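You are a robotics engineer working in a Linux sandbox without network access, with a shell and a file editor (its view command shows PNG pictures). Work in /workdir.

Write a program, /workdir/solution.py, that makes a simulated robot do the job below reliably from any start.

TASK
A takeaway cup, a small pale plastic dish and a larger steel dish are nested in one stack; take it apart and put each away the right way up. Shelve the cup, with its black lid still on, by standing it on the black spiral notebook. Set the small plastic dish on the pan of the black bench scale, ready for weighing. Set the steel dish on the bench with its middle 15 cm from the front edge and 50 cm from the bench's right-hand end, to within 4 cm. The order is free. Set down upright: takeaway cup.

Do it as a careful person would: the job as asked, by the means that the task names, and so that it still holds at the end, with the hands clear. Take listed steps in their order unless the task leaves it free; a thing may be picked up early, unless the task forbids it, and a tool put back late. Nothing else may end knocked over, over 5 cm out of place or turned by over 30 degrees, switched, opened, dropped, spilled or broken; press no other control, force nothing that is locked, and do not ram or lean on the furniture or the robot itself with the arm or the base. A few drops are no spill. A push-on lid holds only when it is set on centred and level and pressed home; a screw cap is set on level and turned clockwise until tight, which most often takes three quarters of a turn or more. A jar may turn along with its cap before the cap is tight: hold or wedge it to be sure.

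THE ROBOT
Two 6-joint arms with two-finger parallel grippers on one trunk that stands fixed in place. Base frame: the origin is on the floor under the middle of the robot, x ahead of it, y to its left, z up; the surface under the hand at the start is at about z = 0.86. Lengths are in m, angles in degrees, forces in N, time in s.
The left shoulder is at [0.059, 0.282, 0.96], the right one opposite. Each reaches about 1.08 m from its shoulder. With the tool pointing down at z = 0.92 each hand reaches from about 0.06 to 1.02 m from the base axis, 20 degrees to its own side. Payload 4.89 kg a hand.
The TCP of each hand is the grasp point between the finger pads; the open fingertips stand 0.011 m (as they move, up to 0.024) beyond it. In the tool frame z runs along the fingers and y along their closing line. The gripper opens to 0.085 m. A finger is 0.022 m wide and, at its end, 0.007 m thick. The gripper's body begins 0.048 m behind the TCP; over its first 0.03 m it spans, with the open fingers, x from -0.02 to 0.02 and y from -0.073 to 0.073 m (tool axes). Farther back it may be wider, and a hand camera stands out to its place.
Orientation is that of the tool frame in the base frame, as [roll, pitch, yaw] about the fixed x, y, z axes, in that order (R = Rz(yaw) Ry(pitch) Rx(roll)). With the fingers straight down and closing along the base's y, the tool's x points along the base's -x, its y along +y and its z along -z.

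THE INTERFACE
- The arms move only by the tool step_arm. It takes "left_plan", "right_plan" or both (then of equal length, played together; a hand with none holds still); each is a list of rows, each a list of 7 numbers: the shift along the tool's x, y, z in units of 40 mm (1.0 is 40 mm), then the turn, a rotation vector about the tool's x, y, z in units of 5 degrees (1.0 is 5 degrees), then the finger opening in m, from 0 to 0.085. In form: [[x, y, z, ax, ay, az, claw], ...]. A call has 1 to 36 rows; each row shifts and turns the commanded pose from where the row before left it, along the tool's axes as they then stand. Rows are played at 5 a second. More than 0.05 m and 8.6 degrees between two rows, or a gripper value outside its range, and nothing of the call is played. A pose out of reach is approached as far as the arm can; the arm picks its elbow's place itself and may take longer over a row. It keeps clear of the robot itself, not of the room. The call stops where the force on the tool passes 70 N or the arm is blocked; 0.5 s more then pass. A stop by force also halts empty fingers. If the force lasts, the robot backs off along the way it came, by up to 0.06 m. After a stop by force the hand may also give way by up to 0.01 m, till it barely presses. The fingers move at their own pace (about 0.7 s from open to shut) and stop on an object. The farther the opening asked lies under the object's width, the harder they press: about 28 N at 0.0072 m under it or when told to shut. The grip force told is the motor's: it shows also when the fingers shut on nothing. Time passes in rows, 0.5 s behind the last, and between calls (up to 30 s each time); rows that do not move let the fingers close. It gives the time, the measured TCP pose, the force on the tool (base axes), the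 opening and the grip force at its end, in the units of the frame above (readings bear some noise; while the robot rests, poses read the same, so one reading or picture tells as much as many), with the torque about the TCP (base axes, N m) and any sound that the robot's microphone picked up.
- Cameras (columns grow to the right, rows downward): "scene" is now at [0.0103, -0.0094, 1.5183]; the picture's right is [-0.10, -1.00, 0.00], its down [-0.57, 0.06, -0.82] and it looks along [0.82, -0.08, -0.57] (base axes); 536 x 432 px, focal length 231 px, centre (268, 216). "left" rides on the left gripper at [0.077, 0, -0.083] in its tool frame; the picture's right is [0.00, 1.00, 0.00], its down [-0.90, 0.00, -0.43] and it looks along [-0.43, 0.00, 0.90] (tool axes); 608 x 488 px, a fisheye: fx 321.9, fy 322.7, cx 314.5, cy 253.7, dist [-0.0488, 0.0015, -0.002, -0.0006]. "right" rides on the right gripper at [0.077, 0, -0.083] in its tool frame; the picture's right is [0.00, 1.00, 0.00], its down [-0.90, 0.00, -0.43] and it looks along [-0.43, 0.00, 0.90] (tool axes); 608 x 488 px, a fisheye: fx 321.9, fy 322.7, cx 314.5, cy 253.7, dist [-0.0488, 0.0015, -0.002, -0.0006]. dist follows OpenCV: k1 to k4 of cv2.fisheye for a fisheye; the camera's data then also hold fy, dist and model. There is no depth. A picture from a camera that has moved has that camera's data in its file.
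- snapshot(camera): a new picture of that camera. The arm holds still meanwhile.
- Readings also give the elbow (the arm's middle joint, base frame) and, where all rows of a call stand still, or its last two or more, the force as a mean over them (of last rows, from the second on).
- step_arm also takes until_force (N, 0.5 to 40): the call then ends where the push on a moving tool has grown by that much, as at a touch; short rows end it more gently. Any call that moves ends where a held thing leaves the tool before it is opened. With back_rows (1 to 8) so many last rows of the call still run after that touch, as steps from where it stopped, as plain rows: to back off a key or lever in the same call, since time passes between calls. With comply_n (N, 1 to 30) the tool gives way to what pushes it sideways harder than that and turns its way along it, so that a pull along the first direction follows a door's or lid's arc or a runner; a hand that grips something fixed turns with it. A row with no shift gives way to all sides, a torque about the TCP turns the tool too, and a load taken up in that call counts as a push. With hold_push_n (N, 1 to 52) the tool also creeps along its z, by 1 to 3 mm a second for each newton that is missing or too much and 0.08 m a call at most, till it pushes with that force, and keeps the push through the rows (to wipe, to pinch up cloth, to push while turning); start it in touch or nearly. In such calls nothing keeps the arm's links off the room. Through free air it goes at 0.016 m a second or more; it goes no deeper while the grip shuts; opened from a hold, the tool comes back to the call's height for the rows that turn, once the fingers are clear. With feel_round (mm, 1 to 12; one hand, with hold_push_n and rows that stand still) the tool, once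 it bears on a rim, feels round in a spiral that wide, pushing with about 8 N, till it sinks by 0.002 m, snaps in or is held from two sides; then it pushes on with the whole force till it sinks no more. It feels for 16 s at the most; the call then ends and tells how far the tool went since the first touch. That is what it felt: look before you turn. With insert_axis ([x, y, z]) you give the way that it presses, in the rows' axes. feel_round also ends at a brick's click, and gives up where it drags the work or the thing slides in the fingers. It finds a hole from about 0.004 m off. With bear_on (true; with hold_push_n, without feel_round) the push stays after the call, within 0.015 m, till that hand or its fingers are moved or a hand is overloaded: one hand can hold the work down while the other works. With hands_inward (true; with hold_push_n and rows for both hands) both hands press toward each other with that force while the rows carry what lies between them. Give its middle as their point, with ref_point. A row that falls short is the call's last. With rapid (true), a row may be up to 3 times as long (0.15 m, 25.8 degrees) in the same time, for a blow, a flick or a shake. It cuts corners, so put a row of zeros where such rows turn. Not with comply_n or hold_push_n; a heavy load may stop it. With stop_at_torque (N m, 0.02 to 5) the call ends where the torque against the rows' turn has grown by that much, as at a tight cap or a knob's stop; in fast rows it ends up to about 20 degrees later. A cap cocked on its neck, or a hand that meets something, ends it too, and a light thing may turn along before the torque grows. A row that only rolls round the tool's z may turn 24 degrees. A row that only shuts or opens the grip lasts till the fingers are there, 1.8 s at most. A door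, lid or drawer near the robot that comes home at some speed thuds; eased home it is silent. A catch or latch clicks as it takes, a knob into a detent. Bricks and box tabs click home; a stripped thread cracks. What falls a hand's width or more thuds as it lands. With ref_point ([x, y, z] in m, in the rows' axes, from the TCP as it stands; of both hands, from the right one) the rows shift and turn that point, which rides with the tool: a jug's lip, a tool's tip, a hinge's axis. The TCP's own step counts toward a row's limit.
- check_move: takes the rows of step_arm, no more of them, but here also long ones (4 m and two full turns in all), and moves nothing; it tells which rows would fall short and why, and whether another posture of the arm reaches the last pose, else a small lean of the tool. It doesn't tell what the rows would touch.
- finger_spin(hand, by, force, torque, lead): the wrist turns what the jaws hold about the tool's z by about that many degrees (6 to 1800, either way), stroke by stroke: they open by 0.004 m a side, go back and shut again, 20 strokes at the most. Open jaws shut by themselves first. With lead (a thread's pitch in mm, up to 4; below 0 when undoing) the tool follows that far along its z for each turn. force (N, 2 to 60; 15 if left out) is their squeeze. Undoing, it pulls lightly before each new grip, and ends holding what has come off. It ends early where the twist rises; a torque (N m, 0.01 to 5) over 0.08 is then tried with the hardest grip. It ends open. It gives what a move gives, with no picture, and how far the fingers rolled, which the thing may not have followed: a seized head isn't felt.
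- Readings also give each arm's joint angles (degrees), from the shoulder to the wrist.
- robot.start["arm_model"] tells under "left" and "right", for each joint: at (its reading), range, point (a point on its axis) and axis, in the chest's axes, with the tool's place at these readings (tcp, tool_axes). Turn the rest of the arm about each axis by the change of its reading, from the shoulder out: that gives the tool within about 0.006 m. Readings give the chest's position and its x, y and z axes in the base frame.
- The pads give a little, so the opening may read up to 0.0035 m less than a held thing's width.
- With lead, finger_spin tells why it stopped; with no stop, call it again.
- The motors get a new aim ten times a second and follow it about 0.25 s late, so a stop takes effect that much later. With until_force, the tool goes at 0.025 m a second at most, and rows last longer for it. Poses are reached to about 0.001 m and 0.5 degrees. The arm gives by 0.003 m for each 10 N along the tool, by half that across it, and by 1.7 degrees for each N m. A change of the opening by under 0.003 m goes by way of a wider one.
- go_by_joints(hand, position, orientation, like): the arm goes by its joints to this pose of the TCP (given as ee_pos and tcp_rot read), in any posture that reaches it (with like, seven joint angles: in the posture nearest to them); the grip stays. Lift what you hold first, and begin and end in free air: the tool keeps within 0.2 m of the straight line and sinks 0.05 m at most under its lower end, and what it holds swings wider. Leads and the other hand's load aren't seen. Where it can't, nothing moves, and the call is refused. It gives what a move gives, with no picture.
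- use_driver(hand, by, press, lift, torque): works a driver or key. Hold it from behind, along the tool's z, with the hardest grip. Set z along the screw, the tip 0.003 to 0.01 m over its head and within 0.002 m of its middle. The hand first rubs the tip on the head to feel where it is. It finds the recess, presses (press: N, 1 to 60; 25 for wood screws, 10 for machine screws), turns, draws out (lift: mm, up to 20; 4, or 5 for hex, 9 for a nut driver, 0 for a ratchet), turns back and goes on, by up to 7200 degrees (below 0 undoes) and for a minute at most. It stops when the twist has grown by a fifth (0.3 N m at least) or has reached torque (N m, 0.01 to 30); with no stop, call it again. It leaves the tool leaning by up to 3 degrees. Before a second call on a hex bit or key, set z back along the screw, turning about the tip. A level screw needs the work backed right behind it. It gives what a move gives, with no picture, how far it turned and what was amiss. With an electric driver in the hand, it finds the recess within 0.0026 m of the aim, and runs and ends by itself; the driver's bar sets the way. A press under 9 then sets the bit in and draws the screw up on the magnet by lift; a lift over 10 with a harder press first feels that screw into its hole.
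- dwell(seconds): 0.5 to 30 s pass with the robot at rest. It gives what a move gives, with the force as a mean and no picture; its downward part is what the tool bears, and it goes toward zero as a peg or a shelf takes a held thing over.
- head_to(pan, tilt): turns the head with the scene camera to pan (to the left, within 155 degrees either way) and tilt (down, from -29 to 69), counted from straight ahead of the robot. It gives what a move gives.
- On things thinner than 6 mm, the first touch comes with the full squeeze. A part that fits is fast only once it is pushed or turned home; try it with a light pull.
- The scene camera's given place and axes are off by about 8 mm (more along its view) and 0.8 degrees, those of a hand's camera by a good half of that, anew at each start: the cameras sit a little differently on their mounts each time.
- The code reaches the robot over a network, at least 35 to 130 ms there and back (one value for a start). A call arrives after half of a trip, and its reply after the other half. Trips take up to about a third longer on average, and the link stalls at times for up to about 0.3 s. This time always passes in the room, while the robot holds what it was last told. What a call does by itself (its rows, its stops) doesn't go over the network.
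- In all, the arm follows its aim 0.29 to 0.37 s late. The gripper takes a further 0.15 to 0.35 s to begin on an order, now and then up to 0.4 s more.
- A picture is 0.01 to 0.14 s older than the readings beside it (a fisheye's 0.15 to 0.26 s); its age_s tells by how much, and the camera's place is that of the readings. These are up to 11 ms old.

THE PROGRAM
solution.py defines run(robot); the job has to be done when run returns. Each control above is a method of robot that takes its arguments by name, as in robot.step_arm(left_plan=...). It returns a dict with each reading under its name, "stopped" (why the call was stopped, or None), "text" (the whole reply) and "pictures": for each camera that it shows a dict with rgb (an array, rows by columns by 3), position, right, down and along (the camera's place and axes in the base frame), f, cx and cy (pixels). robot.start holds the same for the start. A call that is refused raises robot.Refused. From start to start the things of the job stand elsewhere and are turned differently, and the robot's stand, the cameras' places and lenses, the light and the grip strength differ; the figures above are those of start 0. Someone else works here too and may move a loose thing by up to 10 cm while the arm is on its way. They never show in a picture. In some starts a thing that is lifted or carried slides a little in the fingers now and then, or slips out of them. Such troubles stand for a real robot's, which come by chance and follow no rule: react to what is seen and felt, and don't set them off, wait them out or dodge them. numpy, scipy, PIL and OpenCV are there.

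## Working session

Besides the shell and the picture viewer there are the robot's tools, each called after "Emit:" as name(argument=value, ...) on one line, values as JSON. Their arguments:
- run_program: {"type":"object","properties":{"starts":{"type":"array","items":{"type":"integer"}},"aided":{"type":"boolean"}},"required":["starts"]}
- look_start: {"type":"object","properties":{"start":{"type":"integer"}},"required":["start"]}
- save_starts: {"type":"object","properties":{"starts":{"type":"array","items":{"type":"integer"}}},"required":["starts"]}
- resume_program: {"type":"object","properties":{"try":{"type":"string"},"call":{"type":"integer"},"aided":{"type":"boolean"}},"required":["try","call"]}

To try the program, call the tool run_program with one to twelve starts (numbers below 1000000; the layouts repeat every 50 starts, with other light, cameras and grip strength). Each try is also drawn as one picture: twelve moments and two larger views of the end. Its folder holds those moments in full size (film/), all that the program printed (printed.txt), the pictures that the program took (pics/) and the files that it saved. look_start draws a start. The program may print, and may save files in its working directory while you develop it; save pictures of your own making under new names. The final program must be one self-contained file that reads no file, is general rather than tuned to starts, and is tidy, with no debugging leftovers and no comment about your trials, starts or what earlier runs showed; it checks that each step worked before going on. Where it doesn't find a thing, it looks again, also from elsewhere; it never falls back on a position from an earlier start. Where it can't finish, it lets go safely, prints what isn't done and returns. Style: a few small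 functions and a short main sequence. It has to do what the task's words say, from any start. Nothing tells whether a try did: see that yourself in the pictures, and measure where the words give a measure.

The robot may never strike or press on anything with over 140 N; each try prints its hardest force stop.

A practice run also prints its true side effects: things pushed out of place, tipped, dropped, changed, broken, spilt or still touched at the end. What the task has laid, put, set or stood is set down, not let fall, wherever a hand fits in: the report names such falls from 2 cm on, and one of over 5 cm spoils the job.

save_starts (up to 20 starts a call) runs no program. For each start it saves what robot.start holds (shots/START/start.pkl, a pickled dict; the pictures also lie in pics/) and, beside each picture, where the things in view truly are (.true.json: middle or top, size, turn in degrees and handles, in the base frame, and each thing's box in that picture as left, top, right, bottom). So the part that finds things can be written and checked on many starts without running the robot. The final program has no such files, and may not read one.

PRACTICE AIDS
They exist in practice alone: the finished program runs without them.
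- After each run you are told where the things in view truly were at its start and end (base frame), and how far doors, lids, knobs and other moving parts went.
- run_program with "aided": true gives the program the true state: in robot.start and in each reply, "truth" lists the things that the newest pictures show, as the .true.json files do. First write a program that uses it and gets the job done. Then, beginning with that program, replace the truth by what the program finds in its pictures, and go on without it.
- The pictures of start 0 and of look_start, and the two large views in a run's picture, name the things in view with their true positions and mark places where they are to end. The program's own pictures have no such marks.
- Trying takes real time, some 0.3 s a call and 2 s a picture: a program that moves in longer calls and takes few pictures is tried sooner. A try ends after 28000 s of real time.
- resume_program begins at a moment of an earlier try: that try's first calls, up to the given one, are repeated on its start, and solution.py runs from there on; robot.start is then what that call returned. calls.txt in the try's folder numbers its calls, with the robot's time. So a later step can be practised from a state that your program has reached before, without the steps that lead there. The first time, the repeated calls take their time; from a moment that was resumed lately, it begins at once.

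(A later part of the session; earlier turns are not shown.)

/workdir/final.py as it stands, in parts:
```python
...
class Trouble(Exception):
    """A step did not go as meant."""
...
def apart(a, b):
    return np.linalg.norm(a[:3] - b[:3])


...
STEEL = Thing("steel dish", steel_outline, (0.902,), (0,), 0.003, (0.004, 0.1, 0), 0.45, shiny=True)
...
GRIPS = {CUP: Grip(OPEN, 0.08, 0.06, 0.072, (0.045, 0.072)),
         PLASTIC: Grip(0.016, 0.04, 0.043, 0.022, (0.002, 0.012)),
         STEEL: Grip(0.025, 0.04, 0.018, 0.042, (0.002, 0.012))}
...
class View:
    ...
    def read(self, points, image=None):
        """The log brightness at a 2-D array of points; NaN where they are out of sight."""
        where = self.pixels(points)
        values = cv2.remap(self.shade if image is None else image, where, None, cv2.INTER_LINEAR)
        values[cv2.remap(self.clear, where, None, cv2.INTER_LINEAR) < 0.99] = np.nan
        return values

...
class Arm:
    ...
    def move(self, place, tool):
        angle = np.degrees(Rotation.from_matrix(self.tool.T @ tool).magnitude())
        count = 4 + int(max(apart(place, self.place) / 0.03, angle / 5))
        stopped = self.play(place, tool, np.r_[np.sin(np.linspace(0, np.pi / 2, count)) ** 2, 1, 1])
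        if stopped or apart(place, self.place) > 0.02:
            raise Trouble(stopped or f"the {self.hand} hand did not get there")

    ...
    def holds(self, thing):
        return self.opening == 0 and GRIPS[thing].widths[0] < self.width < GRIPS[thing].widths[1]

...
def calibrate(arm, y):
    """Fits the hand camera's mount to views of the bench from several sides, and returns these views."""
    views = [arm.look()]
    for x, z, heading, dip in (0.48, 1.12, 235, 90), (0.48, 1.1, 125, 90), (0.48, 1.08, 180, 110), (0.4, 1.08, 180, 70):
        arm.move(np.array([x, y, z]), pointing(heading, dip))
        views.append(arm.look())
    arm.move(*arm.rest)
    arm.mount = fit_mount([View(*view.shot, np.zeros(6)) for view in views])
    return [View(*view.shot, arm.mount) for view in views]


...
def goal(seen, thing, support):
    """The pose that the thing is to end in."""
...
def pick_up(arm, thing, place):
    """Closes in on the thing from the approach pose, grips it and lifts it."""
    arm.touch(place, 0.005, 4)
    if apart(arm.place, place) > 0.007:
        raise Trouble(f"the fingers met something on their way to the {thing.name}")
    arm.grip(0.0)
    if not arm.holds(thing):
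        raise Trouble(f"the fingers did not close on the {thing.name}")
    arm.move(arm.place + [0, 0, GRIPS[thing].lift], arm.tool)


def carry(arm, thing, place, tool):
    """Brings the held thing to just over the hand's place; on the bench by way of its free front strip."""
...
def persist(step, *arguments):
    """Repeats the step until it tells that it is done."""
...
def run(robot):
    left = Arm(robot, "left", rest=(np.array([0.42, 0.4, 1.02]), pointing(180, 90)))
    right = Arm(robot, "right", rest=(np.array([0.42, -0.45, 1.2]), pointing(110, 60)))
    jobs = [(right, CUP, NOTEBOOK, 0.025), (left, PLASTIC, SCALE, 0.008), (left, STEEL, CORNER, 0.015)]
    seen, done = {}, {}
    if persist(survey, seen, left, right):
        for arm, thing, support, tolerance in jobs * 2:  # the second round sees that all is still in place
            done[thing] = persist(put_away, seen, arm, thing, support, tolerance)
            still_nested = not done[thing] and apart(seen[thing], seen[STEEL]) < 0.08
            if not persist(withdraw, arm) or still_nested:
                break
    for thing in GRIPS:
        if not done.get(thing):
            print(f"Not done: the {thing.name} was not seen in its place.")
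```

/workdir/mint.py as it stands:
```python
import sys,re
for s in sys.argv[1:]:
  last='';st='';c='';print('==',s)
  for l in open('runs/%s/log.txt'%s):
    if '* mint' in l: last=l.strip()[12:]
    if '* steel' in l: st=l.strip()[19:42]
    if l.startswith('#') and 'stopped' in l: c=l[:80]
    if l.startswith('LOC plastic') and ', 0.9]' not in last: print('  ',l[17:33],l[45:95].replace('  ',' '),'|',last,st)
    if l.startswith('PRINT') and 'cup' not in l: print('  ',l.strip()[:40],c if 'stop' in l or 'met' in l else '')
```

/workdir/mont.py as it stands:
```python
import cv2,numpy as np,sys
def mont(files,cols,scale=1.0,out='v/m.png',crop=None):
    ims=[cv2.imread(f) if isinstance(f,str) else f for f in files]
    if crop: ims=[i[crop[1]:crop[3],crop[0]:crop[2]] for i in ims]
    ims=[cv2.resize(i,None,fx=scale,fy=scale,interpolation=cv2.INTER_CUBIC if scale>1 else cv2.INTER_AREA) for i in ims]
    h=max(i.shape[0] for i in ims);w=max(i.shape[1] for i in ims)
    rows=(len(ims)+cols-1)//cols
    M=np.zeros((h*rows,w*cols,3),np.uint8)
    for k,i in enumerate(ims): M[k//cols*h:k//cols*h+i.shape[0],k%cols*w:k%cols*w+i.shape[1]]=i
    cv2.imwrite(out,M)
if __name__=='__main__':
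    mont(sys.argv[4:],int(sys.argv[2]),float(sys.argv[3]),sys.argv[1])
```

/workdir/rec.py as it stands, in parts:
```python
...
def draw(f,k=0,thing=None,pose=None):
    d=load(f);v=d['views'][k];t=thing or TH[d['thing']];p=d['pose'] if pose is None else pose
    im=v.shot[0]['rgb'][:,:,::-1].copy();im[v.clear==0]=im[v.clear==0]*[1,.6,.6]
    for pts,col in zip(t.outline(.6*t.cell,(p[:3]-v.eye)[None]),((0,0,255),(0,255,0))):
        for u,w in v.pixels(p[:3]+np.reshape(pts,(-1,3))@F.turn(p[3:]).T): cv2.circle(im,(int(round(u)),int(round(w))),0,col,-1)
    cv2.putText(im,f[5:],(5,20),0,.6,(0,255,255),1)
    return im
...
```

```bash
cd /workdir && python mint.py 013_start82 | cut -c1-170 | head -30; grep -B1 "\* takeaway" runs/013_start82/log.txt | cut -c1-90 | grep -v "^--" | head -30; python - <<'E'
from rec import *
fs=sorted(glob.glob('runs/013_start82/loc_*_plastic.pkl'))
mont([draw(f) for f in (fs[0],fs[1],fs[-1])],3,.8,'m.png')
E
```

```text
== 013_start82
   nv 2 score 0.61   0.4501 0.0297 0.8937 0.0258 -0.0696 0.  ] e | [0.45, 0.03, 0.885] -90.0 0 [0.874, 0.896] [0.45, 0.03, 0.881] -90
   nv 1 score 0.47   0.4351 0.0199 0.8947 0.5351 -0.0466 0.  ] e | [0.44, 0.026, 0.885] -54.0 0 [0.874, 0.896] [0.446, 0.034, 0.881] -
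   PRINT the plastic dish is not where it w 
   nv 2 score 0.69   0.4403 0.026  0.8934 -0.011 -0.0415 0.  ] e | [0.44, 0.026, 0.885] -54.0 0 [0.874, 0.896] [0.446, 0.034, 0.881] -
   nv 1 score 0.43   0.4504 0.0443 0.8945 -0.4942 0.0846 0.  ] e | [0.438, 0.036, 0.885] -37.0 0 [0.874, 0.896] [0.447, 0.041, 0.881] -
   PRINT the plastic dish is not to be seen 
   nv 2 score 0.68   0.4404 0.0359 0.8935 -0.0068 0.0462 0.  ] e | [0.438, 0.035, 0.885] -37.0 0 [0.874, 0.896] [0.447, 0.041, 0.881] -
   nv 1 score 0.49   0.4471 0.0345 0.8768 -0.1763 -0.1015 0.  ] e | [0.44, 0.036, 0.885] -43.0 0 [0.874, 0.896] [0.448, 0.04, 0.881] -7
   PRINT the plastic dish is not where it w 
   nv 2 score 0.65  0.4415 0.0363 0.895 0.1169 0.0196 0.  ] err 1.5 | [0.44, 0.037, 0.885] -43.0 0 [0.874, 0.896] [0.448, 0.04, 0.881] -7
   nv 1 score 0.57   0.4388 0.0369 0.9061 0.1981 -0.2106 0.  ] e | [0.44, 0.037, 0.885] -43.0 0 [0.874, 0.896] [0.448, 0.04, 0.881] -7
   PRINT the plastic dish is not where it w 
   nv 2 score 0.65   0.4416 0.0356 0.8941 0.1389 -0.004  0.  ] e | [0.44, 0.037, 0.885] -43.0 0 [0.874, 0.896] [0.448, 0.04, 0.881] -7
   nv 1 score 0.51   0.4401 0.0372 0.9038 0.2189 -0.3038 0.  ] e | [0.44, 0.037, 0.885] -43.0 0 [0.874, 0.896] [0.448, 0.04, 0.881] -7
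   PRINT the fingers met something on their #256 left n 9 U t 417.8 [0.4419, -0.0154, 0.9225] [172.4, 0.4, -180.0] F [0.3, -
   nv 2 score 0.64   0.4402 0.0381 0.8953 -0.0038 -0.0131 0.  ] e | [0.44, 0.037, 0.885] -43.0 0 [0.874, 0.896] [0.448, 0.04, 0.881] -7
   nv 1 score 0.56   0.445  0.0374 0.8841 -0.1101 -0.2726 0.  ] e | [0.44, 0.037, 0.885] -43.0 0 [0.874, 0.896] [0.448, 0.04, 0.881] -7
   PRINT the plastic dish is not where it w 
   nv 2 score 0.65   0.4417 0.0357 0.8935 0.1139 -0.001  0.  ] e | [0.44, 0.037, 0.885] -43.0 0 [0.874, 0.896] [0.448, 0.04, 0.881] -7
   nv 1 score 0.57   0.4396 0.0363 0.9054 0.2562 -0.1673 0.  ] e | [0.44, 0.037, 0.885] -43.0 0 [0.874, 0.896] [0.448, 0.04, 0.881] -7
   PRINT the plastic dish is not where it w 
   nv 2 score 0.64   0.4408 0.0361 0.8952 0.1185 -0.0013 0.  ] e | [0.44, 0.037, 0.885] -43.0 0 [0.874, 0.896] [0.448, 0.04, 0.881] -7
   nv 1 score 0.57   0.4407 0.0371 0.902  0.3042 -0.1583 0.  ] e | [0.44, 0.037, 0.885] -43.0 0 [0.874, 0.896] [0.448, 0.04, 0.881] -7
   PRINT the fingers met something on their #289 left n 9 U t 478.3 [0.4399, -0.0122, 0.9186] [173.1, 0.1, -179.9] F [0.2, 0
   nv 2 score 0.65  0.442 0.0356 0.8942 0.09  0.0221 0.  ] err 2.0 | [0.44, 0.036, 0.885] -43.0 0 [0.874, 0.896] [0.448, 0.039, 0.881] -
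   nv 1 score 0.54   0.4377 0.0351 0.9096 0.2993 -0.166  0.  ] e | [0.44, 0.036, 0.885] -43.0 0 [0.874, 0.896] [0.448, 0.039, 0.881] -
   PRINT the plastic dish is not where it w 
   PRINT Not done: the plastic dish was not 
   PRINT Not done: the steel dish was not s 
      * takeaway cup [0.45, 0.03, 0.915] -90.0 0 [0.878, 0.951]
#34 right n 5  t 82.5 [0.4482, 0.0287, 0.9234] [179.9, -62.9, 110.0] F [0.5, -0.4, 0.2] w 
      * takeaway cup [0.447, 0.031, 0.915] -89.0 0 [0.878, 0.952]
#35 right n 7  t 84.5 [0.4485, 0.0295, 0.9833] [179.9, -62.9, 110.1] F [0.2, 0.2, 0.4] w 0
      * takeaway cup [0.447, 0.032, 0.975] -89.0 0 [0.938, 1.012]
#36 right n 5  t 86.2 [0.4484, 0.0305, 0.9624] [179.9, -62.9, 110.0] F [0.8, -1.0, -1.0] w
      * takeaway cup [0.447, 0.033, 0.954] -89.0 0 [0.917, 0.991]
#37 right n 5  t 88.6 [0.4484, 0.0305, 0.9624] [179.9, -62.9, 110.0] F [0.7, 0.5, -0.9] w 
      * takeaway cup [0.448, 0.036, 0.915] -117.0 65 [0.854, 0.976]
#214 left n 7  t 343.7 [0.4505, 0.0751, 0.9453] [-179.9, 0.3, -179.9] F [-0.5, 1.0, 0.2] w
      * takeaway cup [0.413, 0.03, 0.93] -98.0 82 [0.887, 0.973]
      * steel parts dish [0.446, 0.034, 0.881] -83.0 0 [0.86, 0.902]
      * takeaway cup [0.414, 0.03, 0.93] -98.0 82 [0.887, 0.973]
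#216 left n 19  t 348.4 [0.8378, 0.2591, 1.0142] [179.8, -0.2, -180.0] F [-0.1, 0.4, 0.5] 
      * takeaway cup [0.425, 0.03, 0.916] -61.0 63 [0.867, 0.965]
#224 left n 7  t 361.2 [0.4383, 0.0725, 0.9438] [180.0, 0.2, 180.0] F [-0.3, -0.4, -0.6] w
      * takeaway cup [0.418, 0.024, 0.918] 14.0 58 [0.861, 0.975]
#226 left n 19  t 365.9 [0.8359, 0.2623, 1.0136] [-179.9, 0.0, 179.9] F [0.1, -0.7, -0.1] 
      * takeaway cup [0.417, 0.025, 0.917] 16.0 58 [0.86, 0.975]
#234 left n 8  t 379.0 [0.4385, -0.0097, 0.9474] [-179.9, -0.1, 180.0] F [-0.4, -0.2, -0.4
      * takeaway cup [0.425, 0.056, 0.918] -24.0 57 [0.862, 0.973]
#236 left n 21  t 384.0 [0.8374, 0.2605, 1.015] [-179.8, -0.1, 179.9] F [0.4, -0.2, -0.3] 
      * takeaway cup [0.425, 0.057, 0.918] -22.0 57 [0.862, 0.973]
#256 left n 9 U t 417.8 [0.4419, -0.0154, 0.9225] [172.4, 0.4, -180.0] F [0.3, -0.3, 1.5] 
      * takeaway cup [0.425, 0.057, 0.918] -23.0 57 [0.862, 0.973]
#289 left n 9 U t 478.3 [0.4399, -0.0122, 0.9186] [173.1, 0.1, -179.9] F [0.2, 0.4, 0.0] w
      * takeaway cup [0.425, 0.056, 0.918] -21.0 57 [0.862, 0.973]
#302 left n 18  t 504.5 [0.423, 0.3986, 1.0175] [-180.0, -0.1, 179.9] F [-0.6, 0.0, -0.2] 
      * takeaway cup [0.491, 0.249, 0.892] 2.0 77 [0.837, 0.946]
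```

View /workdir/m.png

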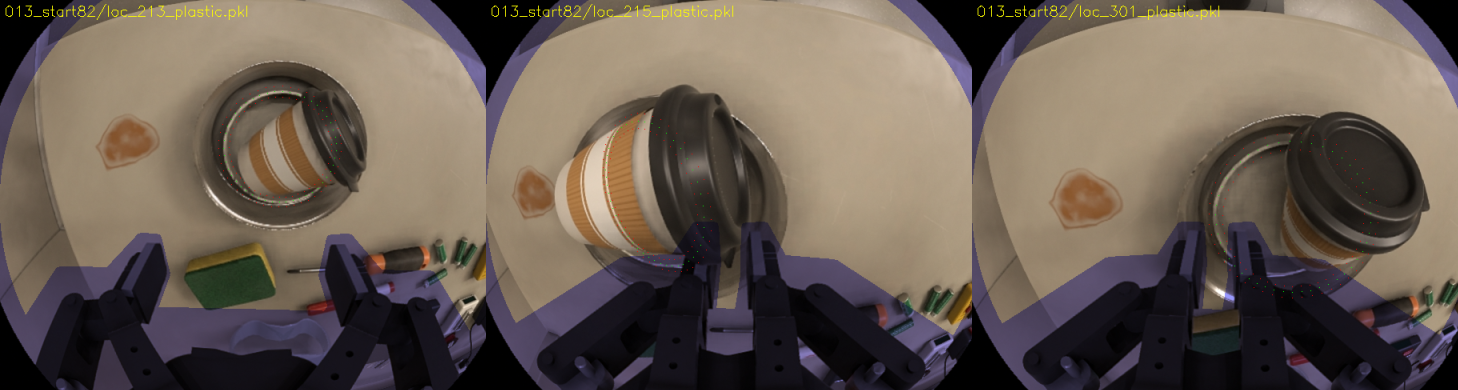

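```bash
cd /workdir && python - <<'E'
s=open('final.py').read()
s=s.replace('''            still_nested = not done[thing] and apart(seen[thing], seen[STEEL]) < 0.08
            if not persist(withdraw, arm) or still_nested:
''','''            astray = apart(seen[thing], goal(seen, thing, support)) > 0.05  # it may then lie on the dishes
            if not persist(withdraw, arm) or astray:
''')
s=s.replace('''    for x, z, heading, dip in (0.48, 1.12, 235, 90), (0.48, 1.1, 125, 90), (0.48, 1.08, 180, 110), (0.4, 1.08, 180, 70):''','''    stands = (0.48, 1.12, 235, 90), (0.48, 1.1, 125, 90), (0.48, 1.08, 180, 110), (0.4, 1.08, 180, 70)
    for x, z, heading, dip in stands:''')
s=s.replace('''    arm.move(arm.place + [0, 0, GRIPS[thing].lift], arm.tool)
''','''    arm.move(arm.place + [0, 0, GRIPS[thing].lift], arm.tool)
    if not arm.holds(thing):
        raise Trouble(f"the {thing.name} slipped out as it was lifted")
''')
open('final.py','w').write(s)
E
cp final.py solution.py; python -c "import solution"; awk 'length>120' solution.py; wc -l solution.py; sed -n '/^# The job/,$p' solution.py | tail -75
```

```text
541 solution.py
    return True


def transfer(seen, arm, thing, support, side):
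    """Takes the thing to its goal. In trouble it is put back; the hand always ends empty and drawn back."""
    grip, origin = GRIPS[thing], seen[thing]
    place, tool = hold(thing, origin, side)
    arm.opening = grip.opening
    arm.travel(place - grip.approach * tool[:, 2], tool)
    if apart(locate([arm.look()], thing, origin, 0.03), origin) > 0.01:
        raise Trouble(f"the {thing.name} is not where it was")
    try:
        pick_up(arm, thing, place)
        if support is not CORNER:
            follow(seen, arm, thing, support, side)
        set_down(arm, thing, *hold(thing, goal(seen, thing, support), side))
    except Trouble:
        persist(put_back, arm, thing, place, tool)
        raise
    finally:
        left_at = arm.place + arm.tool @ tool.T @ (origin[:3] - place)
        on_shelf = left_at[2] > SHELF and left_at[0] > arm.free_x + 0.06
        seen[thing] = at(left_at, (SHELF if on_shelf else BENCH) + grip.foot)
        arm.grip(grip.opening)
        arm.move(arm.place - grip.approach * arm.tool[:, 2], arm.tool)


def free_side(seen, thing, attempt):
    """A side of the dish at which the fingers clear the steel dish's rim; where both do, they take turns."""
    offset = seen[thing][:2] - seen[STEEL][:2]
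    sides = [s for s in (1, -1) if abs(np.linalg.norm(offset + [0, s * 0.046]) - 0.074) > 0.024] or [1, -1]
    return sides[attempt // 3 % len(sides)]


def put_away(seen, arm, thing, support, tolerance, attempt):
    """True if the thing is seen at its goal; else it is taken there, to be checked at the next attempt."""
    if support is not CORNER:
        find(seen, arm, support)
    find(seen, arm, thing)
    if apart(seen[thing], goal(seen, thing, support)) < tolerance:
        return True
    transfer(seen, arm, thing, support, free_side(seen, thing, attempt))
    return False


def withdraw(arm, _):
    arm.travel(*arm.rest)
    return True


def persist(step, *arguments):
    """Repeats the step until it tells that it is done."""
    for attempt in range(ATTEMPTS):
        try:
            if step(*arguments, attempt):
                return True
        except Trouble as trouble:
            print(trouble)
    return False


def run(robot):
    left = Arm(robot, "left", rest=(np.array([0.42, 0.4, 1.02]), pointing(180, 90)))
    right = Arm(robot, "right", rest=(np.array([0.42, -0.45, 1.2]), pointing(110, 60)))
    jobs = [(right, CUP, NOTEBOOK, 0.025), (left, PLASTIC, SCALE, 0.008), (left, STEEL, CORNER, 0.015)]
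    seen, done = {}, {}
    if persist(survey, seen, left, right):
        for arm, thing, support, tolerance in jobs * 2:  # the second round sees that all is still in place
            done[thing] = persist(put_away, seen, arm, thing, support, tolerance)
            astray = apart(seen[thing], goal(seen, thing, support)) > 0.05  # it may then lie on the dishes
            if not persist(withdraw, arm) or astray:
                break
    for thing in GRIPS:
        if not done.get(thing):
            print(f"Not done: the {thing.name} was not seen in its place.")
```

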